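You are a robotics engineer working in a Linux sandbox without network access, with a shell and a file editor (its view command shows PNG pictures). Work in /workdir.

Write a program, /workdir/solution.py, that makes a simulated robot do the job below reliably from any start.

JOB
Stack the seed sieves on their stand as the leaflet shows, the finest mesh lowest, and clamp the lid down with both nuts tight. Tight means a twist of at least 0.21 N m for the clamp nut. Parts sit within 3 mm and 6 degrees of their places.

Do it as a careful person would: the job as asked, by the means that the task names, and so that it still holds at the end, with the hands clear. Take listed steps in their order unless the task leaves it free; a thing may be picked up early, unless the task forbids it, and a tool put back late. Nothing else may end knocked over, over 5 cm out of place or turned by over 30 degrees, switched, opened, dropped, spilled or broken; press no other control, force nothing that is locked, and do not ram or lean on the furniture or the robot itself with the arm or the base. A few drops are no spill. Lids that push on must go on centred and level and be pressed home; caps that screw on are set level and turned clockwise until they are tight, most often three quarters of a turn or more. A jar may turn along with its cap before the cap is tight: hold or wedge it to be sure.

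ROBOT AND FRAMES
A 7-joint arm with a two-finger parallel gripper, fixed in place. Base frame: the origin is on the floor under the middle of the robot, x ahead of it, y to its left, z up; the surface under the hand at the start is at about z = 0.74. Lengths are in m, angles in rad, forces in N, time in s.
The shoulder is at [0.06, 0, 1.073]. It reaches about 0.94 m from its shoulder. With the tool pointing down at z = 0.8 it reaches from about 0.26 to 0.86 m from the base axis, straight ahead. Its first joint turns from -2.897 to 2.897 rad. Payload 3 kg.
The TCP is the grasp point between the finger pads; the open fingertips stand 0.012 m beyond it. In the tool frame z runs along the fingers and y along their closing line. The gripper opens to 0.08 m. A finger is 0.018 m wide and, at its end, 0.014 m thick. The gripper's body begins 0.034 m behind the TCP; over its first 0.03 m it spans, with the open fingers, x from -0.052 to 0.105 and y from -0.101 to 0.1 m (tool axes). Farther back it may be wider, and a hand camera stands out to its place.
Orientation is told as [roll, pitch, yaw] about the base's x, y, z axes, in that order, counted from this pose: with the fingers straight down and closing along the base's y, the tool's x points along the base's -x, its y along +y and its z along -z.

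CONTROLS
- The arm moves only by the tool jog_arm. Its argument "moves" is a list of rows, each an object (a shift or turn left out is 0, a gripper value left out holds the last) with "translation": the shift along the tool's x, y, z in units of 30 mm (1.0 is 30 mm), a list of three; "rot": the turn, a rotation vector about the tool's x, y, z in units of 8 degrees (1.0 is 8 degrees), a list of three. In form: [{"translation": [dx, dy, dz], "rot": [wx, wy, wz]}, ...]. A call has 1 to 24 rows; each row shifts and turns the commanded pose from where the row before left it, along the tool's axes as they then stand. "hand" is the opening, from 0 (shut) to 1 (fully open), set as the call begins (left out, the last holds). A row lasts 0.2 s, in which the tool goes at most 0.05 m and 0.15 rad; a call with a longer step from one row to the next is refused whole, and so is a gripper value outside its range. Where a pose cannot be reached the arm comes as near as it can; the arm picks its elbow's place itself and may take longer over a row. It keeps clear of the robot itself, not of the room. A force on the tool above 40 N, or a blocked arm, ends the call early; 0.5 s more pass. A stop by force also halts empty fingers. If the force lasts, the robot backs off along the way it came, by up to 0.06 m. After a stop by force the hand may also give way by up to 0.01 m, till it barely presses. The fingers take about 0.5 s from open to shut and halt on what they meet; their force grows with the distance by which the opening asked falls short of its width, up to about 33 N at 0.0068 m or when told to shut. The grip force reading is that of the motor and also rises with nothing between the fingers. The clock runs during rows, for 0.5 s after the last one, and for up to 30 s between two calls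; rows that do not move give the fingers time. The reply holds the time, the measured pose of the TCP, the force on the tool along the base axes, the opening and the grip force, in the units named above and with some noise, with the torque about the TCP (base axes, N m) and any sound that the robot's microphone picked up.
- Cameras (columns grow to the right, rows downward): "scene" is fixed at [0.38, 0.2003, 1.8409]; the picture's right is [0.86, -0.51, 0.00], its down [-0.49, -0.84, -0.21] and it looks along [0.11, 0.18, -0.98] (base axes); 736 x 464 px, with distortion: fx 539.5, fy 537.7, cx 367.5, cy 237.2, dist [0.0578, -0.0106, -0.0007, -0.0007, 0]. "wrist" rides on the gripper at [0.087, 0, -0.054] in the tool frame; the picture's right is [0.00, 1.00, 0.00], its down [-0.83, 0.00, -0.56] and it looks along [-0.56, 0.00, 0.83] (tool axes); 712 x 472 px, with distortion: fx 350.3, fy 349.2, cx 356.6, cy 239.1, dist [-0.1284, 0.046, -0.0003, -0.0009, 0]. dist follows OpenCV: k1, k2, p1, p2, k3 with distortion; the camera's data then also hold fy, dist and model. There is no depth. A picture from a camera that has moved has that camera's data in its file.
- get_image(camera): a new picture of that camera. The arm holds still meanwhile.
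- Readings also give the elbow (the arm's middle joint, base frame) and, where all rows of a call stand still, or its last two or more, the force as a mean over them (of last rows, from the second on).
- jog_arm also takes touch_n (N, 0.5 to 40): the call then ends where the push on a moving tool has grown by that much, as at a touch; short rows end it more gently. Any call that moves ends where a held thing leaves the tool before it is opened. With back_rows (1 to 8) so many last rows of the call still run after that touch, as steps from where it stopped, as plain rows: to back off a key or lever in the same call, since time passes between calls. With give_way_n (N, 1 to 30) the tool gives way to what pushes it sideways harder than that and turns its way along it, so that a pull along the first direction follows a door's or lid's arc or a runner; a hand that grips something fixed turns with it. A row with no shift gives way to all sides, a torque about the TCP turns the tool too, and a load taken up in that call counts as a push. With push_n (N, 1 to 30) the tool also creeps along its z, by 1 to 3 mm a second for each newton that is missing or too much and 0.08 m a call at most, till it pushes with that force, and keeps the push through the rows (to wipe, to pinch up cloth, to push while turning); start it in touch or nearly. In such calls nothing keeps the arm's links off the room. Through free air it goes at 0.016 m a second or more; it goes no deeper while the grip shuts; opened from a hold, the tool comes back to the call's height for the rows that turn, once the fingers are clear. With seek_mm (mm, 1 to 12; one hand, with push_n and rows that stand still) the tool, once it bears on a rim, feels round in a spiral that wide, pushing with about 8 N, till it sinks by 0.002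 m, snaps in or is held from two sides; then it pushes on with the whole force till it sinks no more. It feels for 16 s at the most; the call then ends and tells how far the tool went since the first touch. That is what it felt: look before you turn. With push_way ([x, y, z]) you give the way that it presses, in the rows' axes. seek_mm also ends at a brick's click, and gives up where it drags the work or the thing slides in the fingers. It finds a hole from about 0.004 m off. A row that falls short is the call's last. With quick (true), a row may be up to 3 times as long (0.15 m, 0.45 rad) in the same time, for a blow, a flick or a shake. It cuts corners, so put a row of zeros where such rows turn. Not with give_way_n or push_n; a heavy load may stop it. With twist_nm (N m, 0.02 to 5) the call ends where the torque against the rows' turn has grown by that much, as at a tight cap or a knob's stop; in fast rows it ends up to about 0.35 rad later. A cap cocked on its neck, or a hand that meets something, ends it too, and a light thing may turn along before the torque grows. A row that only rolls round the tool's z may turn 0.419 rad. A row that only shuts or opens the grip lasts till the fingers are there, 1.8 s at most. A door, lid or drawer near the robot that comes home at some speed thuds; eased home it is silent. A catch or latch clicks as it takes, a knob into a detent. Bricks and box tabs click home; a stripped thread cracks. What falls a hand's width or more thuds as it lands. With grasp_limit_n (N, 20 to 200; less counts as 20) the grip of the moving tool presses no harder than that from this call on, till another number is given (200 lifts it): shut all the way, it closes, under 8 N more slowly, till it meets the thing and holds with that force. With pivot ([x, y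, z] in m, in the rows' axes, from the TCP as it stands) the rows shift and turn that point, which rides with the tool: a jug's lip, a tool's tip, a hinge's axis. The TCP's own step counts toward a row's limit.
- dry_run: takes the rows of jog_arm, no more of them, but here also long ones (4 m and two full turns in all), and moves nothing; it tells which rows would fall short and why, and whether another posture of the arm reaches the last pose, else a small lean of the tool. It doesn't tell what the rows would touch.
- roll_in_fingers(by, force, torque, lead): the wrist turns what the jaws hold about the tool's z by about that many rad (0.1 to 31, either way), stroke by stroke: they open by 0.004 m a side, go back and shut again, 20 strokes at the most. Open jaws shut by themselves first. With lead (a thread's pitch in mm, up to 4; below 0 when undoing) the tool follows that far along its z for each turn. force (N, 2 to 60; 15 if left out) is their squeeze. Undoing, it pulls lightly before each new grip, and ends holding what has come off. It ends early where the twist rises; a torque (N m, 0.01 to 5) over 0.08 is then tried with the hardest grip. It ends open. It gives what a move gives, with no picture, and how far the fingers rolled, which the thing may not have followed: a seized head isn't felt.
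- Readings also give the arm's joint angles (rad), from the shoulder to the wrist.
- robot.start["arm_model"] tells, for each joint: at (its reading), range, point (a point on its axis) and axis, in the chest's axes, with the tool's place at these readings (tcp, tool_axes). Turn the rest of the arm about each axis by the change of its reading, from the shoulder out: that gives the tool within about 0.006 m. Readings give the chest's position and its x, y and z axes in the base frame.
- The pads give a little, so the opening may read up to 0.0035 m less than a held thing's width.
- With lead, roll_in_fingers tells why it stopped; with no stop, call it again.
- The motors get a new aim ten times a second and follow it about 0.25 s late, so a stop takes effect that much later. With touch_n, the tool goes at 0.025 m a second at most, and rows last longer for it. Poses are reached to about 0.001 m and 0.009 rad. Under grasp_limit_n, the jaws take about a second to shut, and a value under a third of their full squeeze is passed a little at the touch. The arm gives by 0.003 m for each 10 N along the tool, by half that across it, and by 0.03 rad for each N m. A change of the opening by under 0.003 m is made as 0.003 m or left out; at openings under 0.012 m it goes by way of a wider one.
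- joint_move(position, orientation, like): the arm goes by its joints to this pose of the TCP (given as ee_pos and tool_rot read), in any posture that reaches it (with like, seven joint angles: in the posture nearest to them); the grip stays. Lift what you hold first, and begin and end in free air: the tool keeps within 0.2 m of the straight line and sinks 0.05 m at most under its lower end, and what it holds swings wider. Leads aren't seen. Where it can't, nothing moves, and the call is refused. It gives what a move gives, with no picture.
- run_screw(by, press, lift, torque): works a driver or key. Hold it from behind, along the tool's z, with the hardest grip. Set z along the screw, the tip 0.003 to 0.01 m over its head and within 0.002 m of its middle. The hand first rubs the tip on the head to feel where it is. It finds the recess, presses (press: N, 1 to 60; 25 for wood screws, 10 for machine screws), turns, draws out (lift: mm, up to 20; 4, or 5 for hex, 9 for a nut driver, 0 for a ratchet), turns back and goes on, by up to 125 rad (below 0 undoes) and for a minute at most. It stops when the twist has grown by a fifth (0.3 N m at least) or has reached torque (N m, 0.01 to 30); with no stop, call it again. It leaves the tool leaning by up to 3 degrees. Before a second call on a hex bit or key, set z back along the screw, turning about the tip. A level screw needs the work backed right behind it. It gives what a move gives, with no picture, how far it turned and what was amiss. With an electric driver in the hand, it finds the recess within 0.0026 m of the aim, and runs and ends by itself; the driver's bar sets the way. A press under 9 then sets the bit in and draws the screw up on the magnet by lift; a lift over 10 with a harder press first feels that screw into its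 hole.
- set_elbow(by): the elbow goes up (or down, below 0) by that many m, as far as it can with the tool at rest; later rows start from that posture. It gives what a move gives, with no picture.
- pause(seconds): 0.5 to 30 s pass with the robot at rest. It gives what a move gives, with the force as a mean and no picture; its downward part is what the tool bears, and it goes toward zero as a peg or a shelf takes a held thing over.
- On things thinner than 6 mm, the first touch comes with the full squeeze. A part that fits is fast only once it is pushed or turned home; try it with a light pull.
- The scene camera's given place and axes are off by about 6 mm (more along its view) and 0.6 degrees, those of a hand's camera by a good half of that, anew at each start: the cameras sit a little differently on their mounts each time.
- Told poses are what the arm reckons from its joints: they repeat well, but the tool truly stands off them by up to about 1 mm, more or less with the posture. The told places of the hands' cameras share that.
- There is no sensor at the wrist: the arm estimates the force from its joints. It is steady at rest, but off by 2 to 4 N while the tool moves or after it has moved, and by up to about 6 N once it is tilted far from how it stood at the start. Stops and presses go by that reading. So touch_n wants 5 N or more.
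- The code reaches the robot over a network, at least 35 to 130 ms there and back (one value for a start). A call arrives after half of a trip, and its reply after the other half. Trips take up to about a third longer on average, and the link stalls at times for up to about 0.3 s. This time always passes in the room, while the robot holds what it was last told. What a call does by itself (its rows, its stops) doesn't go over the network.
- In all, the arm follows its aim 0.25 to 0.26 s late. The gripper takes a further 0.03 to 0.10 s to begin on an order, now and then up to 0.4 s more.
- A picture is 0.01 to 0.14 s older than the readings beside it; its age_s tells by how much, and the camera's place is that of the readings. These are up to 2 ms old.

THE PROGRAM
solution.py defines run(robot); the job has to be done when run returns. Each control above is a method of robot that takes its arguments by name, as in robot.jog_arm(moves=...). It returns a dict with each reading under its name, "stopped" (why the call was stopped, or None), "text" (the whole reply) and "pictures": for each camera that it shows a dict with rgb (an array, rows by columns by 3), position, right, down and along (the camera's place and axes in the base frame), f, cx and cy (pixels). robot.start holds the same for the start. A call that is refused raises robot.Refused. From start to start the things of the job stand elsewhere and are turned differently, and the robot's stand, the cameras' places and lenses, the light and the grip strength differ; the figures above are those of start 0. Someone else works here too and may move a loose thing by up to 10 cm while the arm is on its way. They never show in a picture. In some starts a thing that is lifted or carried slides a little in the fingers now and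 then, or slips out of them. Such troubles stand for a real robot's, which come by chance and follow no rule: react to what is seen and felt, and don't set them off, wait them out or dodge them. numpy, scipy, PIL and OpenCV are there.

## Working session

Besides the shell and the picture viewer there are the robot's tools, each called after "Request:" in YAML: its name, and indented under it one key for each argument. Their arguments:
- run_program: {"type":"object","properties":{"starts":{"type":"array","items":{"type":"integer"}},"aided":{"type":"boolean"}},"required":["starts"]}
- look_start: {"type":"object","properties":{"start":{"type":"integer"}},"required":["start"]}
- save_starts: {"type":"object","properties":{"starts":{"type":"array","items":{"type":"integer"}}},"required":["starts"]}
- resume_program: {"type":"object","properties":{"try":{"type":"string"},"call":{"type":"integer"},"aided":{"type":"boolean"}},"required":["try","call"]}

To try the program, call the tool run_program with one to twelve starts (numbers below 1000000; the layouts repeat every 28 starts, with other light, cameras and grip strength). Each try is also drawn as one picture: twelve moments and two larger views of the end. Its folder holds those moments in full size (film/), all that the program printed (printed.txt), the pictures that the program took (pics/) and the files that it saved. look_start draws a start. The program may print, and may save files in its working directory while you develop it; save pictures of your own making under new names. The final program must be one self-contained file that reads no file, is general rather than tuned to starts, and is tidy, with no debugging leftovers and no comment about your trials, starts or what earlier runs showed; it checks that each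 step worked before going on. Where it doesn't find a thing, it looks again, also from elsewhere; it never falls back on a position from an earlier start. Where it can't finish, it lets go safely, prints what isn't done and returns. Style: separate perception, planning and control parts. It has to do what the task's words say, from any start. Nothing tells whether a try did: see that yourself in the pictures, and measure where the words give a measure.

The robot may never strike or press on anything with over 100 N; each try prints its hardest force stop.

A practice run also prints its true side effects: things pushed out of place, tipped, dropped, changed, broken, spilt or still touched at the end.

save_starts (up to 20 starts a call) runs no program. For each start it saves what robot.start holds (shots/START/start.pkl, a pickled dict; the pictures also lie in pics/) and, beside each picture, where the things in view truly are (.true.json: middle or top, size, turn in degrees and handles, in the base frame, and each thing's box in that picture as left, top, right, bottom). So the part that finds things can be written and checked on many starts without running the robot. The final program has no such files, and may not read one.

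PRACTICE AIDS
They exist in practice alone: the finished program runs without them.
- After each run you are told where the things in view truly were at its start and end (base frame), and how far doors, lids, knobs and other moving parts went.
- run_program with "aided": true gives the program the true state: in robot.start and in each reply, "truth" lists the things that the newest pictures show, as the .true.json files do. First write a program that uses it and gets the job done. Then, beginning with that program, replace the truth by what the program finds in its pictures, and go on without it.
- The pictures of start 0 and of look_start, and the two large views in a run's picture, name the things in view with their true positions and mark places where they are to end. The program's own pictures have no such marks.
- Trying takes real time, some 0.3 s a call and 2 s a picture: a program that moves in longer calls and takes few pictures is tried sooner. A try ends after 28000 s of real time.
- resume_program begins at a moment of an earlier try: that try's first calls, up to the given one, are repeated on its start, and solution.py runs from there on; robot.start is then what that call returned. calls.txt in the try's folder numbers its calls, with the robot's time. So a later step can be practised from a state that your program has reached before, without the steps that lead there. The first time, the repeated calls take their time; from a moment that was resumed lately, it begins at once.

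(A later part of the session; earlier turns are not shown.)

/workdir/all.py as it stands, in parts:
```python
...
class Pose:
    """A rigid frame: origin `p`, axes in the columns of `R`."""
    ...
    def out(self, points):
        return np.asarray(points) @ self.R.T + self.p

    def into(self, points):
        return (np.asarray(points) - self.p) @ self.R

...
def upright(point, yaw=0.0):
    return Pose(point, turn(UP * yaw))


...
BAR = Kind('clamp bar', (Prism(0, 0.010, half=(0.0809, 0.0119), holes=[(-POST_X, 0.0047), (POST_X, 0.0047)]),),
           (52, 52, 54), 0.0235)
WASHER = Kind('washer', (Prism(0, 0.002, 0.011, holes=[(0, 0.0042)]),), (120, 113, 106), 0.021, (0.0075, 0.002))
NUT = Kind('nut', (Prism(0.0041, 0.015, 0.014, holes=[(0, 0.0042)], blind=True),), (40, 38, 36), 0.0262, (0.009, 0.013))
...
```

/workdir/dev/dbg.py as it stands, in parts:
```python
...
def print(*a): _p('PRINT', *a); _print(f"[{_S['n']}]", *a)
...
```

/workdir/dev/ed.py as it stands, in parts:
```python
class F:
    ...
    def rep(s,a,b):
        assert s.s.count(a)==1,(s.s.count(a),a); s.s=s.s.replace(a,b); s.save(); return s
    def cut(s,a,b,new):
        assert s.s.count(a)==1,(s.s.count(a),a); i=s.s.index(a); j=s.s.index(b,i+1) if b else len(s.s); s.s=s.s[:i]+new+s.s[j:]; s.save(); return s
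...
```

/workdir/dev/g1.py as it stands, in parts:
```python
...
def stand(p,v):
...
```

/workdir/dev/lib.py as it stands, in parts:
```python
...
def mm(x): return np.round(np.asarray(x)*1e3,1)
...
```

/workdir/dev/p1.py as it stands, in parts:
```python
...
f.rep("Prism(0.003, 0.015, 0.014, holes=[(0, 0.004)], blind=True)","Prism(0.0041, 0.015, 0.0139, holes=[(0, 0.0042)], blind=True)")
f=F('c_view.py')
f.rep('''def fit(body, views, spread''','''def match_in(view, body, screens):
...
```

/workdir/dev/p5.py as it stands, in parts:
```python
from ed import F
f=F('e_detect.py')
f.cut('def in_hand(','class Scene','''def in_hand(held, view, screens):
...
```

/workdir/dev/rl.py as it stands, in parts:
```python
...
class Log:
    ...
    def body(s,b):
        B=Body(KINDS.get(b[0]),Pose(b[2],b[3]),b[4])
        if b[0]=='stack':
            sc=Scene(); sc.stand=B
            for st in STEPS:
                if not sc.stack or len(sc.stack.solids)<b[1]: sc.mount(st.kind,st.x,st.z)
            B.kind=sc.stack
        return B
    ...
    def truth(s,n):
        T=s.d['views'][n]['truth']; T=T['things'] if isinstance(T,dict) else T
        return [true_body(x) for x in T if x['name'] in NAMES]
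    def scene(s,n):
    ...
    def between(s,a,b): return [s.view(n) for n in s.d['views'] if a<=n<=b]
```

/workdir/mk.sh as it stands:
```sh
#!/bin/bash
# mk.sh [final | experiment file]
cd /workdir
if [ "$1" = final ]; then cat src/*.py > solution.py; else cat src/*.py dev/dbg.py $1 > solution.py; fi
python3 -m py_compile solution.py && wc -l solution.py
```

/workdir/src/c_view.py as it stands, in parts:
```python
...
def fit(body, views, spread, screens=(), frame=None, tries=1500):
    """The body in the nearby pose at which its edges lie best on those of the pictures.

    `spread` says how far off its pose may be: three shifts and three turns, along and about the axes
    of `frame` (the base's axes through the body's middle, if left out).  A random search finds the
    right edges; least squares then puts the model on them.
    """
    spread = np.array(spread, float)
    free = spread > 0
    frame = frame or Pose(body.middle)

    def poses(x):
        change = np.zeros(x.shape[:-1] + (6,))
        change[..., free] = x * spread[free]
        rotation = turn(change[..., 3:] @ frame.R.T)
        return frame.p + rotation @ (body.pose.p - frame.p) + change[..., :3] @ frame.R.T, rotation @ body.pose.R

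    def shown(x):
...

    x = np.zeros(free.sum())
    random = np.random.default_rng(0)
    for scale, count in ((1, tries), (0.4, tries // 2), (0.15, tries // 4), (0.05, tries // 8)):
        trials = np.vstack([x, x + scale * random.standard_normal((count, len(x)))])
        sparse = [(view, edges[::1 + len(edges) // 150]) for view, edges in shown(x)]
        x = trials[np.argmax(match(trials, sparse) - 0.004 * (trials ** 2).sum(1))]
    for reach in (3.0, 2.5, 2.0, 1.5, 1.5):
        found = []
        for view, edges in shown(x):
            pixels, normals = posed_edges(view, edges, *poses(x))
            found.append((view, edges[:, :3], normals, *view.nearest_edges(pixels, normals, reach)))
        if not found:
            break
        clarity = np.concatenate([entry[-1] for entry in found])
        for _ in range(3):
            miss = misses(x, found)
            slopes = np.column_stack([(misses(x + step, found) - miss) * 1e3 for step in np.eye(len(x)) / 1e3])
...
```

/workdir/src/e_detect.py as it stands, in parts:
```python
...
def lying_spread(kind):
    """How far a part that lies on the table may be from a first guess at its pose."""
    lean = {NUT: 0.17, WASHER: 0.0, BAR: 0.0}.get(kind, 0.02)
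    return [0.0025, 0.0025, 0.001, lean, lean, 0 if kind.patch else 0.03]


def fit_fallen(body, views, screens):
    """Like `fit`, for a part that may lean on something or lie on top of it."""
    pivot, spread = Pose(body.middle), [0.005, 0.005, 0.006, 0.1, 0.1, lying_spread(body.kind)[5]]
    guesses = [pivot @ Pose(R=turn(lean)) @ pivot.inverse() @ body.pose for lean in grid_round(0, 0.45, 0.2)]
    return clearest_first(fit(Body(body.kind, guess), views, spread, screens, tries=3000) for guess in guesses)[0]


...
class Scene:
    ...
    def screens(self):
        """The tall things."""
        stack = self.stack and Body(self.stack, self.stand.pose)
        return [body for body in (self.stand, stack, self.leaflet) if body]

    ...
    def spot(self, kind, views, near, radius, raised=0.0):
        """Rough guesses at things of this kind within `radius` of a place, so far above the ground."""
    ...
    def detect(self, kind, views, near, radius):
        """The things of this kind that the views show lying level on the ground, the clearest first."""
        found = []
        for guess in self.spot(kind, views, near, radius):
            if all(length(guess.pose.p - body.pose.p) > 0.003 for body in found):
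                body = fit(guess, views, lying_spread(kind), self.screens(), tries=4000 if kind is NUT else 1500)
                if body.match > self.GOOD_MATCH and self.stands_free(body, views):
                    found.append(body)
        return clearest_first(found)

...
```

View /workdir/v/m.png

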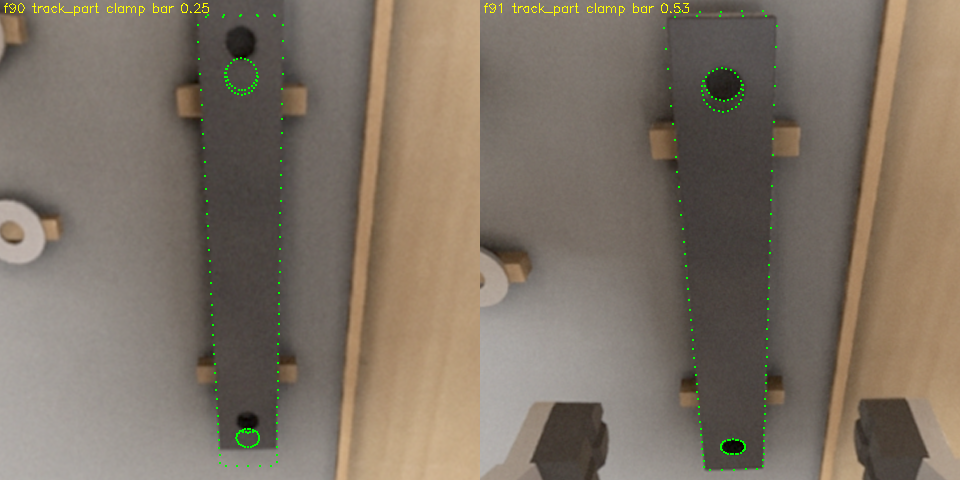

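```bash
cd /workdir/dev && cat > t34.py <<'EOF'
from rl import *
import os
seen=set(); out=[]
for f in sorted(glob.glob('/workdir/runs/*/log.pkl'))[::-1]:
    run,st=f.split('/')[-2].split('_start')
    if st in seen or '_' in st: continue
    L=Log(f'{run}_{st}'); os.remove(f'/workdir/data/{run}_{st}.pkl')
    n=[x for x in L.fits if x['who']=='find_surroundings']
    if not n: continue
    n=n[0]['n']; V=L.between(0,n)[-4:]; sc=L.scene(n)
    T=[b for v in V for b in L.truth(v.n) if b.kind is BAR]
    if not T: continue
    seen.add(st)
    t=time.time(); B=sc.detect(BAR,V,sc.stand.pose.p,.7); t=time.time()-t
    if not B: print(st,'none'); continue
    e=mm(T[0].pose.into(B[0].pose.p)); out.append(np.r_[e,B[0].match,t])
    if abs(e).max()>1.8: print(st,e,round(B[0].match,2))
print(len(out),np.std(out,0).round(2),np.mean(out,0).round(2),np.min(out,0).round(2))
EOF
python3 t34.py; cat > /tmp/e.py <<'EOF'
from ed import F
c=F('c_view.py')
c.rep("frame = frame or Pose(body.middle)","frame = frame or upright(body.middle, body.pose.yaw)")
c.rep("""    of `frame` (the base's axes through the body's middle, if left out).  A random search finds the
    right edges; least squares then puts the model on them.""","""    of `frame` (if left out, the body's own axes, set level, through its middle).  A random search finds
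    the right edges; least squares then puts the model on them.""")
e=F('e_detect.py')
e.cut("    lean = {NUT: 0.17, WASHER: 0.0, BAR: 0.0}","\n\ndef fit_fallen","""    if kind is BAR:
        return [0.006, 0.0025, 0.001, 0, 0, 0.03]
    lean = {NUT: 0.17, WASHER: 0.0}.get(kind, 0.02)
    return [0.0025, 0.0025, 0.001, lean, lean, 0]
""")
e.rep("tries=4000 if kind is NUT else 1500)","tries=4000 if kind in (NUT, BAR) else 1500)")
e.rep("""        found = []
        for guess in self.spot(kind, views, near, radius):""","""        found, tries = [], 4000 if kind in (NUT, BAR) else 1500
        for guess in self.spot(kind, views, near, radius):""")
e.rep("self.screens(), tries=4000 if kind in (NUT, BAR) else 1500)","self.screens(), tries=tries)")
EOF
PYTHONPATH=. python3 /tmp/e.py; python3 t34.py
```

```text
114 [-10.6   0.8   0.8] 0.37
76 [-1.3  2.5  0. ] 0.58
83 [ 0.  -1.2  2.7] 0.52
41 [1.68 0.82 0.77 0.04 1.12] [-0.64  0.18  0.13  0.58  4.54] [-10.6   -1.6   -1.4    0.37   3.07]
76 [-1.1  2.5 -0.1] 0.57
83 [-0.1 -1.2  2.7] 0.52
41 [0.58 0.82 0.77 0.03 0.94] [-0.34  0.18  0.11  0.59  4.14] [-1.7  -1.6  -1.4   0.52  2.68]
```

```bash
cd /workdir && ./mk.sh final && awk 'length>120{print FNR": "length}' solution.py; python3 -m pyflakes solution.py 2>&1 | head -5
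```

```text
1709 solution.py
python3.13: No module named pyflakes
```

Request:
run_program:
  starts: [124,125,126,127,128,129,130,131,132,133,134,135]

```text
start 124: the program ran to its end; ended at 1032 s after 477 calls; force stops 0; side effects: none; picture: runs/036_start124/film.png
truly, at the start (base frame, m): sieve stand middle [0.544, 0.07, 0.846], turned -84.0 degrees; catch pan middle [0.656, 0.241, 0.76], turned -89.0 degrees; blue sieve middle [0.542, 0.449, 0.76], turned -89.0 degrees; green sieve middle [0.654, 0.346, 0.76], turned -89.0 degrees; yellow sieve middle [0.546, 0.239, 0.76], turned -89.0 degrees; orange sieve middle [0.652, 0.451, 0.76], turned -89.0 degrees; red sieve middle [0.544, 0.344, 0.76], turned -89.0 degrees; sieve lid middle [0.666, -0.142, 0.758], turned -61.0 degrees; clamp bar middle [0.536, -0.256, 0.758], turned -89.0 degrees; steel washer middle [0.616, -0.265, 0.754], turned -89.0 degrees; steel washer middle [0.617, -0.325, 0.754], turned -89.0 degrees; clamp nut middle [0.718, -0.256, 0.752], turned 163.0 degrees; clamp nut middle [0.743, -0.344, 0.749], turned -95.0 degrees; sieve tray middle [0.599, 0.345, 0.744], turned -89.0 degrees
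truly, at the end (base frame, m): sieve stand middle [0.544, 0.07, 0.846], turned -84.0 degrees; catch pan middle [0.544, 0.071, 0.771], turned 33.0 degrees; blue sieve middle [0.544, 0.07, 0.795], turned -137.0 degrees; green sieve middle [0.544, 0.07, 0.819], turned -124.0 degrees; yellow sieve middle [0.544, 0.07, 0.843], turned -60.0 degrees; orange sieve middle [0.544, 0.07, 0.867], turned -130.0 degrees; red sieve middle [0.544, 0.07, 0.891], turned -130.0 degrees; sieve lid middle [0.544, 0.07, 0.913], turned -70.0 degrees; clamp bar middle [0.544, 0.07, 0.932], turned -84.0 degrees; steel washer middle [0.55, 0.005, 0.938], turned -77.0 degrees; steel washer middle [0.537, 0.136, 0.938], turned -64.0 degrees; clamp nut middle [0.537, 0.136, 0.947], turned 164.0 degrees; clamp nut middle [0.551, 0.005, 0.947], turned -111.0 degrees
Attempt 1 to place the right washer: the washer does not lie where it was seen.
The left nut bears a twist of more than 0.48 N m.
The right nut bears a twist of more than 0.44 N m.
The left nut bears a twist of more than 0.45 N m.
The sieves are stacked and the lid is clamped down with both nuts tight.

start 125: the program ran to its end; ended at 1025 s after 481 calls; force stops 0; side effects: none; picture: runs/036_start125/film.png
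truly, at the start (base frame, m): sieve stand middle [0.471, 0.335, 0.846], turned -54.0 degrees; catch pan middle [0.481, 0.548, 0.76], turned -56.0 degrees; blue sieve middle [0.269, 0.652, 0.76], turned 78.0 degrees; green sieve middle [0.423, 0.636, 0.76], turned -56.0 degrees; yellow sieve middle [0.389, 0.487, 0.76], turned -56.0 degrees; orange sieve middle [0.365, 0.723, 0.76], turned -56.0 degrees; red sieve middle [0.173, 0.482, 0.755], turned 59.0 degrees; sieve lid middle [0.631, 0.236, 0.758], turned 31.0 degrees; clamp bar middle [0.646, 0.064, 0.758], turned -56.0 degrees; steel washer middle [0.718, 0.1, 0.754], turned -56.0 degrees; steel washer middle [0.751, 0.05, 0.754], turned -56.0 degrees; clamp nut middle [0.779, 0.193, 0.752], turned 60.0 degrees; clamp nut middle [0.882, 0.072, 0.749], turned -7.0 degrees; clamp parts tray middle [0.681, 0.147, 0.746], turned -56.0 degrees; sieve leaflet middle [0.711, 0.555, 0.873], turned -58.0 degrees
truly, at the end (base frame, m): sieve stand middle [0.47, 0.335, 0.846], turned -54.0 degrees; catch pan middle [0.471, 0.335, 0.771], turned 8.0 degrees; blue sieve middle [0.47, 0.335, 0.795], turned 32.0 degrees; green sieve middle [0.471, 0.335, 0.819], turned -93.0 degrees; yellow sieve middle [0.471, 0.335, 0.843], turned -27.0 degrees; orange sieve middle [0.471, 0.335, 0.867], turned -99.0 degrees; red sieve middle [0.47, 0.335, 0.891], turned 8.0 degrees; sieve lid middle [0.47, 0.335, 0.913], turned 112.0 degrees; clamp bar middle [0.47, 0.336, 0.932], turned -53.0 degrees; steel washer middle [0.509, 0.282, 0.938], turned -32.0 degrees; steel washer middle [0.431, 0.387, 0.938], turned -45.0 degrees; clamp nut middle [0.431, 0.388, 0.947], turned 28.0 degrees; clamp nut middle [0.509, 0.282, 0.947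], turned -169.0 degrees
The left nut bears a twist of more than 0.47 N m.
The right nut bears a twist of more than 0.46 N m.
The left nut bears a twist of more than 0.47 N m.
The sieves are stacked and the lid is clamped down with both nuts tight.

start 126: the program ran to its end; ended at 985 s after 470 calls; force stops 0; side effects: none; picture: runs/036_start126/film.png
truly, at the start (base frame, m): sieve stand middle [0.402, 0.471, 0.846], turned -33.0 degrees; catch pan middle [0.343, 0.669, 0.76], turned -40.0 degrees; blue sieve middle [0.125, 0.557, 0.755], turned -161.0 degrees; green sieve middle [0.262, 0.736, 0.76], turned -40.0 degrees; yellow sieve middle [0.273, 0.584, 0.76], turned -40.0 degrees; orange sieve middle [0.165, 0.809, 0.76], turned 85.0 degrees; red sieve middle [0.192, 0.651, 0.76], turned -40.0 degrees; sieve lid middle [0.54, 0.372, 0.758], turned -103.0 degrees; clamp bar middle [0.649, 0.248, 0.758], turned -38.0 degrees; steel washer middle [0.706, 0.305, 0.754], turned -38.0 degrees; steel washer middle [0.753, 0.269, 0.754], turned -38.0 degrees; clamp nut middle [0.811, 0.333, 0.752], turned 143.0 degrees; clamp nut middle [0.722, 0.416, 0.752], turned -135.0 degrees; sieve tray middle [0.227, 0.694, 0.744], turned -40.0 degrees
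truly, at the end (base frame, m): sieve stand middle [0.402, 0.471, 0.846], turned -34.0 degrees; catch pan middle [0.403, 0.471, 0.771], turned 5.0 degrees; blue sieve middle [0.403, 0.471, 0.795], turned 154.0 degrees; green sieve middle [0.402, 0.471, 0.819], turned -68.0 degrees; yellow sieve middle [0.402, 0.471, 0.843], turned -13.0 degrees; orange sieve middle [0.403, 0.471, 0.867], turned 50.0 degrees; red sieve middle [0.402, 0.471, 0.891], turned -74.0 degrees; sieve lid middle [0.402, 0.471, 0.913], turned -163.0 degrees; clamp bar middle [0.401, 0.472, 0.932], turned -34.0 degrees; steel washer middle [0.457, 0.434, 0.938], turned -26.0 degrees; steel washer middle [0.346, 0.507, 0.938], turned -21.0 degrees; clamp nut middle [0.457, 0.435, 0.947], turned 152.0 degrees; clamp nut middle [0.347, 0.507, 0.947], turned -156.0 degrees
The left nut bears a twist of more than 0.43 N m.
The right nut bears a twist of more than 0.44 N m.
The left nut bears a twist of more than 0.43 N m.
The sieves are stacked and the lid is clamped down with both nuts tight.

start 127: the program ran to its end; ended at 1069 s after 495 calls; force stops 0; side effects: none; picture: runs/036_start127/film.png
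truly, at the start (base frame, m): sieve stand middle [0.614, -0.015, 0.846], turned -102.0 degrees; catch pan middle [0.712, 0.168, 0.76], turned -92.0 degrees; blue sieve middle [0.609, 0.382, 0.76], turned -92.0 degrees; green sieve middle [0.638, 0.276, 0.76], turned -102.0 degrees; yellow sieve middle [0.602, 0.172, 0.76], turned -92.0 degrees; orange sieve middle [0.719, 0.378, 0.76], turned -92.0 degrees; red sieve middle [0.505, 0.267, 0.756], turned -157.0 degrees; sieve lid middle [0.648, -0.261, 0.758], turned 11.0 degrees; clamp bar middle [0.533, -0.338, 0.758], turned -95.0 degrees; steel washer middle [0.612, -0.355, 0.754], turned -95.0 degrees; steel washer middle [0.606, -0.415, 0.754], turned -95.0 degrees; clamp nut middle [0.74, -0.332, 0.749], turned 142.0 degrees; clamp nut middle [0.664, -0.452, 0.752], turned -69.0 degrees; sieve tray middle [0.661, 0.275, 0.744], turned -92.0 degrees
truly, at the end (base frame, m): sieve stand middle [0.614, -0.014, 0.846], turned -102.0 degrees; catch pan middle [0.614, -0.014, 0.771], turned -70.0 degrees; blue sieve middle [0.614, -0.015, 0.795], turned -150.0 degrees; green sieve middle [0.614, -0.015, 0.819], turned -150.0 degrees; yellow sieve middle [0.614, -0.014, 0.843], turned -103.0 degrees; orange sieve middle [0.614, -0.014, 0.867], turned -145.0 degrees; red sieve middle [0.613, -0.014, 0.891], turned 172.0 degrees; sieve lid middle [0.613, -0.013, 0.913], turned -18.0 degrees; clamp bar middle [0.614, -0.014, 0.932], turned -102.0 degrees; steel washer middle [0.601, -0.079, 0.938], turned -93.0 degrees; steel washer middle [0.627, 0.051, 0.938], turned -90.0 degrees; clamp nut middle [0.601, -0.079, 0.947], turned 118.0 degrees; clamp nut middle [0.627, 0.051, 0.947], turned -50.0 degrees
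Attempt 1 to place the red sieve: the red sieve has left the fingers.
The left nut bears a twist of more than 0.42 N m.
The right nut bears a twist of more than 0.41 N m.
The left nut bears a twist of more than 0.40 N m.
The sieves are stacked and the lid is clamped down with both nuts tight.

start 128: the program ran to its end; ended at 1006 s after 481 calls; force stops 0; side effects: none; picture: runs/036_start128/film.png
truly, at the start (base frame, m): sieve stand middle [0.304, 0.522, 0.846], turned -31.0 degrees; catch pan middle [0.229, 0.716, 0.76], turned 66.0 degrees; blue sieve middle [0.008, 0.738, 0.76], turned -31.0 degrees; green sieve middle [0.154, 0.779, 0.76], turned -31.0 degrees; yellow sieve middle [0.188, 0.631, 0.76], turned -31.0 degrees; orange sieve middle [0.064, 0.833, 0.76], turned -31.0 degrees; red sieve middle [0.098, 0.685, 0.76], turned -31.0 degrees; sieve lid middle [0.539, 0.494, 0.758], turned -106.0 degrees; clamp bar middle [0.598, 0.365, 0.758], turned -31.0 degrees; steel washer middle [0.647, 0.429, 0.754], turned -31.0 degrees; steel washer middle [0.699, 0.398, 0.754], turned -31.0 degrees; clamp nut middle [0.651, 0.539, 0.752], turned 123.0 degrees; clamp nut middle [0.721, 0.536, 0.747], turned 152.0 degrees; clamp parts tray middle [0.593, 0.455, 0.746], turned -31.0 degrees
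truly, at the end (base frame, m): sieve stand middle [0.304, 0.521, 0.846], turned -30.0 degrees; catch pan middle [0.304, 0.521, 0.771], turned 128.0 degrees; blue sieve middle [0.304, 0.522, 0.795], turned -76.0 degrees; green sieve middle [0.304, 0.521, 0.819], turned -66.0 degrees; yellow sieve middle [0.304, 0.521, 0.843], turned 11.0 degrees; orange sieve middle [0.304, 0.521, 0.867], turned -61.0 degrees; red sieve middle [0.304, 0.522, 0.891], turned -71.0 degrees; sieve lid middle [0.303, 0.522, 0.913], turned -151.0 degrees; clamp bar middle [0.304, 0.521, 0.932], turned -30.0 degrees; steel washer middle [0.36, 0.488, 0.938], turned -16.0 degrees; steel washer middle [0.247, 0.555, 0.938], turned -24.0 degrees; clamp nut middle [0.247, 0.555, 0.947], turned 97.0 degrees; clamp nut middle [0.361, 0.488, 0.947], turned -57.0 degrees
The left nut bears a twist of more than 0.52 N m.
The right nut bears a twist of more than 0.54 N m.
The left nut bears a twist of more than 0.52 N m.
The sieves are stacked and the lid is clamped down with both nuts tight.

start 129: the program ran to its end; ended at 1060 s after 497 calls; force stops 0; side effects: none; picture: runs/036_start129/film.png
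truly, at the start (base frame, m): sieve stand middle [0.364, 0.545, 0.846], turned -39.0 degrees; catch pan middle [0.25, 0.706, 0.76], turned -39.0 degrees; blue sieve middle [0.028, 0.614, 0.756], turned -122.0 degrees; green sieve middle [0.168, 0.772, 0.76], turned -39.0 degrees; yellow sieve middle [0.181, 0.621, 0.76], turned -39.0 degrees; orange sieve middle [0.086, 0.838, 0.76], turned -39.0 degrees; red sieve middle [0.099, 0.686, 0.76], turned -39.0 degrees; sieve lid middle [0.56, 0.434, 0.758], turned -169.0 degrees; clamp bar middle [0.578, 0.305, 0.758], turned -38.0 degrees; steel washer middle [0.636, 0.362, 0.754], turned -38.0 degrees; steel washer middle [0.683, 0.324, 0.754], turned -38.0 degrees; clamp nut middle [0.788, 0.369, 0.75], turned -79.0 degrees; clamp nut middle [0.726, 0.379, 0.752], turned 52.0 degrees
truly, at the end (base frame, m): sieve stand middle [0.364, 0.545, 0.846], turned -39.0 degrees; catch pan middle [0.364, 0.546, 0.771], turned -64.0 degrees; blue sieve middle [0.364, 0.546, 0.795], turned -175.0 degrees; green sieve middle [0.364, 0.546, 0.819], turned -82.0 degrees; yellow sieve middle [0.364, 0.546, 0.843], turned -60.0 degrees; orange sieve middle [0.364, 0.547, 0.867], turned -91.0 degrees; red sieve middle [0.364, 0.546, 0.891], turned -86.0 degrees; sieve lid middle [0.364, 0.547, 0.913], turned 138.0 degrees; clamp bar middle [0.363, 0.546, 0.932], turned -39.0 degrees; steel washer middle [0.312, 0.588, 0.938], turned -18.0 degrees; clamp nut middle [0.415, 0.504, 0.947], turned 139.0 degrees; clamp nut middle [0.312, 0.587, 0.947], turned 49.0 degrees
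Attempt 1 to place the lid: the lid has left the fingers.
The left nut bears a twist of more than 0.43 N m.
The right nut bears a twist of more than 0.43 N m.
The left nut bears a twist of more than 0.44 N m.
The sieves are stacked and the lid is clamped down with both nuts tight.

start 130: the program ran to its end; ended at 974 s after 454 calls; force stops 0; side effects: none; picture: runs/036_start130/film.png
truly, at the start (base frame, m): sieve stand middle [0.561, 0.178, 0.846], turned -83.0 degrees; catch pan middle [0.668, 0.369, 0.76], turned -84.0 degrees; blue sieve middle [0.375, 0.447, 0.755], turned 152.0 degrees; green sieve middle [0.657, 0.473, 0.76], turned -84.0 degrees; yellow sieve middle [0.558, 0.358, 0.76], turned -84.0 degrees; orange sieve middle [0.61, 0.591, 0.76], turned 78.0 degrees; red sieve middle [0.548, 0.462, 0.76], turned -84.0 degrees; sieve lid middle [0.672, -0.041, 0.758], turned -117.0 degrees; clamp bar middle [0.587, -0.137, 0.758], turned -84.0 degrees; steel washer middle [0.668, -0.139, 0.754], turned -84.0 degrees; steel washer middle [0.674, -0.198, 0.754], turned -84.0 degrees; clamp nut middle [0.713, 0.067, 0.752], turned -144.0 degrees; clamp nut middle [0.746, -0.218, 0.752], turned -99.0 degrees; sieve tray middle [0.603, 0.468, 0.744], turned -84.0 degrees
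truly, at the end (base frame, m): sieve stand middle [0.561, 0.178, 0.846], turned -83.0 degrees; catch pan middle [0.561, 0.178, 0.771], turned -20.0 degrees; blue sieve middle [0.561, 0.178, 0.795], turned 93.0 degrees; green sieve middle [0.561, 0.177, 0.819], turned -126.0 degrees; yellow sieve middle [0.561, 0.178, 0.843], turned -65.0 degrees; orange sieve middle [0.561, 0.178, 0.867], turned 27.0 degrees; red sieve middle [0.561, 0.178, 0.891], turned -130.0 degrees; sieve lid middle [0.561, 0.178, 0.913], turned -165.0 degrees; clamp bar middle [0.561, 0.177, 0.932], turned -83.0 degrees; steel washer middle [0.569, 0.112, 0.938], turned -75.0 degrees; steel washer middle [0.553, 0.243, 0.938], turned -79.0 degrees; clamp nut middle [0.553, 0.243, 0.947], turned -145.0 degrees; clamp nut middle [0.569, 0.113, 0.947], turned -26.0 degrees
The left nut bears a twist of more than 0.45 N m.
The right nut bears a twist of more than 0.45 N m.
The left nut bears a twist of more than 0.43 N m.
The sieves are stacked and the lid is clamped down with both nuts tight.

start 131: the program ran to its end; ended at 1051 s after 495 calls; force stops 0; side effects: none; picture: runs/036_start131/film.png
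truly, at the start (base frame, m): sieve stand middle [0.558, 0.005, 0.846], turned -93.0 degrees; catch pan middle [0.651, 0.184, 0.76], turned -90.0 degrees; blue sieve middle [0.541, 0.394, 0.76], turned -90.0 degrees; green sieve middle [0.651, 0.289, 0.76], turned -90.0 degrees; yellow sieve middle [0.541, 0.184, 0.76], turned -90.0 degrees; orange sieve middle [0.654, 0.414, 0.76], turned -94.0 degrees; red sieve middle [0.541, 0.289, 0.76], turned -90.0 degrees; sieve lid middle [0.643, -0.165, 0.758], turned 140.0 degrees; clamp bar middle [0.547, -0.318, 0.758], turned -89.0 degrees; steel washer middle [0.627, -0.327, 0.754], turned -89.0 degrees; steel washer middle [0.628, -0.387, 0.754], turned -89.0 degrees; clamp nut middle [0.756, -0.362, 0.747], turned 118.0 degrees; clamp nut middle [0.686, -0.271, 0.752], turned -151.0 degrees; clamp parts tray middle [0.621, -0.267, 0.746], turned -89.0 degrees
truly, at the end (base frame, m): sieve stand middle [0.557, 0.005, 0.846], turned -93.0 degrees; catch pan middle [0.557, 0.005, 0.771], turned -61.0 degrees; blue sieve middle [0.558, 0.004, 0.795], turned -143.0 degrees; green sieve middle [0.559, 0.005, 0.819], turned -130.0 degrees; yellow sieve middle [0.559, 0.005, 0.843], turned -85.0 degrees; orange sieve middle [0.559, 0.005, 0.867], turned -142.0 degrees; red sieve middle [0.559, 0.005, 0.891], turned -136.0 degrees; sieve lid middle [0.56, 0.005, 0.913], turned -168.0 degrees; clamp bar middle [0.557, 0.005, 0.932], turned 87.0 degrees; steel washer middle [0.554, -0.061, 0.938], turned -72.0 degrees; steel washer middle [0.56, 0.071, 0.938], turned -71.0 degrees; clamp nut middle [0.554, -0.061, 0.947], turned 84.0 degrees; clamp nut middle [0.561, 0.071, 0.947], turned -157.0 degrees; sieve tray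 middle [0.596, 0.289, 0.744], turned -90.0 degrees
Attempt 1 to place the clamp bar: the clamp bar has left the fingers.
The left nut bears a twist of more than 0.45 N m.
The right nut bears a twist of more than 0.38 N m.
The left nut bears a twist of more than 0.42 N m.
The sieves are stacked and the lid is clamped down with both nuts tight.

start 132: the program ran to its end; ended at 1094 s after 500 calls; force stops 0; side effects: none; picture: runs/036_start132/film.png
truly, at the start (base frame, m): sieve stand middle [0.517, 0.332, 0.846], turned -54.0 degrees; catch pan middle [0.498, 0.544, 0.76], turned -52.0 degrees; blue sieve middle [0.283, 0.643, 0.76], turned -52.0 degrees; green sieve middle [0.434, 0.627, 0.76], turned -52.0 degrees; yellow sieve middle [0.411, 0.477, 0.76], turned -52.0 degrees; orange sieve middle [0.37, 0.71, 0.76], turned -52.0 degrees; red sieve middle [0.347, 0.56, 0.76], turned -52.0 degrees; sieve lid middle [0.685, 0.255, 0.758], turned -171.0 degrees; clamp bar middle [0.698, 0.073, 0.758], turned -52.0 degrees; steel washer middle [0.767, 0.114, 0.754], turned -52.0 degrees; steel washer middle [0.804, 0.066, 0.754], turned -52.0 degrees; clamp nut middle [0.837, 0.179, 0.752], turned -14.0 degrees; clamp nut middle [0.938, 0.096, 0.747], turned 128.0 degrees; sieve tray middle [0.39, 0.593, 0.744], turned -52.0 degrees
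truly, at the end (base frame, m): sieve stand middle [0.516, 0.331, 0.846], turned -55.0 degrees; catch pan middle [0.517, 0.332, 0.771], turned -30.0 degrees; blue sieve middle [0.517, 0.332, 0.795], turned -99.0 degrees; green sieve middle [0.517, 0.332, 0.819], turned -88.0 degrees; yellow sieve middle [0.517, 0.331, 0.843], turned -43.0 degrees; orange sieve middle [0.517, 0.332, 0.867], turned -96.0 degrees; red sieve middle [0.517, 0.332, 0.891], turned -92.0 degrees; sieve lid middle [0.517, 0.332, 0.913], turned -109.0 degrees; clamp bar middle [0.516, 0.33, 0.932], turned -55.0 degrees; steel washer middle [0.555, 0.277, 0.938], turned -46.0 degrees; steel washer middle [0.478, 0.385, 0.938], turned -51.0 degrees; clamp nut middle [0.478, 0.385, 0.947], turned -28.0 degrees; clamp nut middle [0.554, 0.278, 0.947], turned 122.0 degrees
The left nut bears a twist of more than 0.51 N m.
Attempt 1 to place the right nut: the right nut had to be set down for a straighter grip.
The right nut bears a twist of more than 0.51 N m.
The left nut bears a twist of more than 0.51 N m.
The sieves are stacked and the lid is clamped down with both nuts tight.

start 133: the program ran to its end; ended at 1021 s after 477 calls; force stops 0; side effects: none; picture: runs/036_start133/film.png
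truly, at the start (base frame, m): sieve stand middle [0.605, 0.334, 0.846], turned -49.0 degrees; catch pan middle [0.561, 0.519, 0.76], turned 42.0 degrees; blue sieve middle [0.352, 0.647, 0.76], turned -55.0 degrees; green sieve middle [0.502, 0.623, 0.76], turned -55.0 degrees; yellow sieve middle [0.471, 0.474, 0.76], turned -55.0 degrees; orange sieve middle [0.443, 0.709, 0.76], turned -55.0 degrees; red sieve middle [0.248, 0.504, 0.755], turned -31.0 degrees; sieve lid middle [0.78, 0.137, 0.758], turned 35.0 degrees; clamp bar middle [0.735, 0.025, 0.758], turned -57.0 degrees; steel washer middle [0.807, 0.06, 0.754], turned -57.0 degrees; steel washer middle [0.84, 0.01, 0.754], turned -57.0 degrees; clamp nut middle [0.895, 0.183, 0.747], turned 104.0 degrees; clamp nut middle [0.926, 0.061, 0.752], turned 168.0 degrees
truly, at the end (base frame, m): sieve stand middle [0.605, 0.334, 0.846], turned -48.0 degrees; catch pan middle [0.605, 0.334, 0.771], turned 96.0 degrees; blue sieve middle [0.605, 0.334, 0.795], turned -91.0 degrees; green sieve middle [0.604, 0.334, 0.819], turned -78.0 degrees; yellow sieve middle [0.604, 0.334, 0.843], turned -44.0 degrees; orange sieve middle [0.605, 0.335, 0.867], turned -86.0 degrees; red sieve middle [0.604, 0.335, 0.891], turned -70.0 degrees; sieve lid middle [0.604, 0.335, 0.913], turned 67.0 degrees; clamp bar middle [0.604, 0.334, 0.932], turned -49.0 degrees; steel washer middle [0.561, 0.384, 0.938], turned -36.0 degrees; clamp nut middle [0.561, 0.383, 0.947], turned -95.0 degrees; clamp nut middle [0.649, 0.284, 0.947], turned 21.0 degrees
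The left nut bears a twist of more than 0.50 N m.
The right nut bears a twist of more than 0.50 N m.
The left nut bears a twist of more than 0.48 N m.
The sieves are stacked and the lid is clamped down with both nuts tight.

start 134: the program ran to its end; ended at 1047 s after 487 calls; force stops 0; side effects: none; picture: runs/036_start134/film.png
truly, at the start (base frame, m): sieve stand middle [0.59, -0.019, 0.846], turned -98.0 degrees; catch pan middle [0.665, 0.152, 0.76], turned -94.0 degrees; blue sieve middle [0.464, 0.317, 0.756], turned -94.0 degrees; green sieve middle [0.672, 0.257, 0.76], turned -94.0 degrees; yellow sieve middle [0.555, 0.159, 0.76], turned -94.0 degrees; orange sieve middle [0.678, 0.361, 0.76], turned -94.0 degrees; red sieve middle [0.562, 0.264, 0.76], turned -94.0 degrees; sieve lid middle [0.639, -0.204, 0.758], turned 88.0 degrees; clamp bar middle [0.537, -0.336, 0.758], turned -92.0 degrees; steel washer middle [0.617, -0.348, 0.754], turned -92.0 degrees; steel washer middle [0.615, -0.408, 0.754], turned -92.0 degrees; clamp nut middle [0.699, -0.313, 0.752], turned -113.0 degrees; clamp nut middle [0.678, -0.435, 0.752], turned -130.0 degrees; clamp parts tray middle [0.614, -0.288, 0.746], turned -92.0 degrees
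truly, at the end (base frame, m): sieve stand middle [0.589, -0.019, 0.846], turned -99.0 degrees; catch pan middle [0.589, -0.019, 0.771], turned -39.0 degrees; blue sieve middle [0.589, -0.019, 0.795], turned -151.0 degrees; green sieve middle [0.59, -0.019, 0.819], turned -136.0 degrees; yellow sieve middle [0.589, -0.02, 0.843], turned -111.0 degrees; orange sieve middle [0.59, -0.02, 0.867], turned -145.0 degrees; red sieve middle [0.589, -0.02, 0.891], turned -137.0 degrees; sieve lid middle [0.59, -0.019, 0.913], turned 168.0 degrees; clamp bar middle [0.589, -0.02, 0.932], turned -99.0 degrees; steel washer middle [0.58, -0.084, 0.938], turned -87.0 degrees; steel washer middle [0.599, 0.046, 0.938], turned -94.0 degrees; clamp nut middle [0.599, 0.046, 0.947], turned -160.0 degrees; clamp nut middle [0.579, -0.084, 0.947], turned -61.0 degrees
Attempt 1 to place the catch pan: the fingers did not shut on the catch pan.
The left nut bears a twist of more than 0.42 N m.
The right nut bears a twist of more than 0.37 N m.
The left nut bears a twist of more than 0.41 N m.
The sieves are stacked and the lid is clamped down with both nuts tight.

start 135: the program ran to its end; ended at 1065 s after 495 calls; force stops 0; side effects: none; picture: runs/036_start135/film.png
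truly, at the start (base frame, m): sieve stand middle [0.587, 0.119, 0.846], turned -81.0 degrees; catch pan middle [0.62, 0.3, 0.76], turned -77.0 degrees; blue sieve middle [0.466, 0.48, 0.76], turned -77.0 degrees; green sieve middle [0.596, 0.403, 0.76], turned -77.0 degrees; yellow sieve middle [0.514, 0.313, 0.76], turned -2.0 degrees; orange sieve middle [0.573, 0.505, 0.76], turned -77.0 degrees; red sieve middle [0.318, 0.343, 0.755], turned -28.0 degrees; sieve lid middle [0.685, -0.049, 0.758], turned -77.0 degrees; clamp bar middle [0.604, -0.211, 0.758], turned -77.0 degrees; steel washer middle [0.684, -0.203, 0.754], turned -77.0 degrees; steel washer middle [0.697, -0.261, 0.754], turned -77.0 degrees; clamp nut middle [0.75, -0.118, 0.752], turned 36.0 degrees; clamp nut middle [0.814, -0.211, 0.75], turned -71.0 degrees; clamp parts tray middle [0.666, -0.146, 0.746], turned -77.0 degrees
truly, at the end (base frame, m): sieve stand middle [0.586, 0.119, 0.846], turned -81.0 degrees; catch pan middle [0.587, 0.12, 0.771], turned -27.0 degrees; blue sieve middle [0.586, 0.12, 0.795], turned -128.0 degrees; green sieve middle [0.587, 0.12, 0.819], turned -117.0 degrees; yellow sieve middle [0.587, 0.12, 0.843], turned -18.0 degrees; orange sieve middle [0.586, 0.12, 0.867], turned -124.0 degrees; red sieve middle [0.586, 0.119, 0.891], turned -82.0 degrees; sieve lid middle [0.587, 0.12, 0.913], turned 6.0 degrees; clamp bar middle [0.587, 0.119, 0.932], turned -81.0 degrees; steel washer middle [0.576, 0.184, 0.938], turned -70.0 degrees; steel washer middle [0.597, 0.055, 0.938], turned -66.0 degrees; clamp nut middle [0.576, 0.185, 0.947], turned 26.0 degrees; clamp nut middle [0.597, 0.054, 0.947], turned 4.0 degrees
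The left nut bears a twist of more than 0.42 N m.
Attempt 1 to place the right nut: the right nut had to be set down for a straighter grip.
The right nut bears a twist of more than 0.41 N m.
The left nut bears a twist of more than 0.46 N m.
The sieves are stacked and the lid is clamped down with both nuts tight.
```

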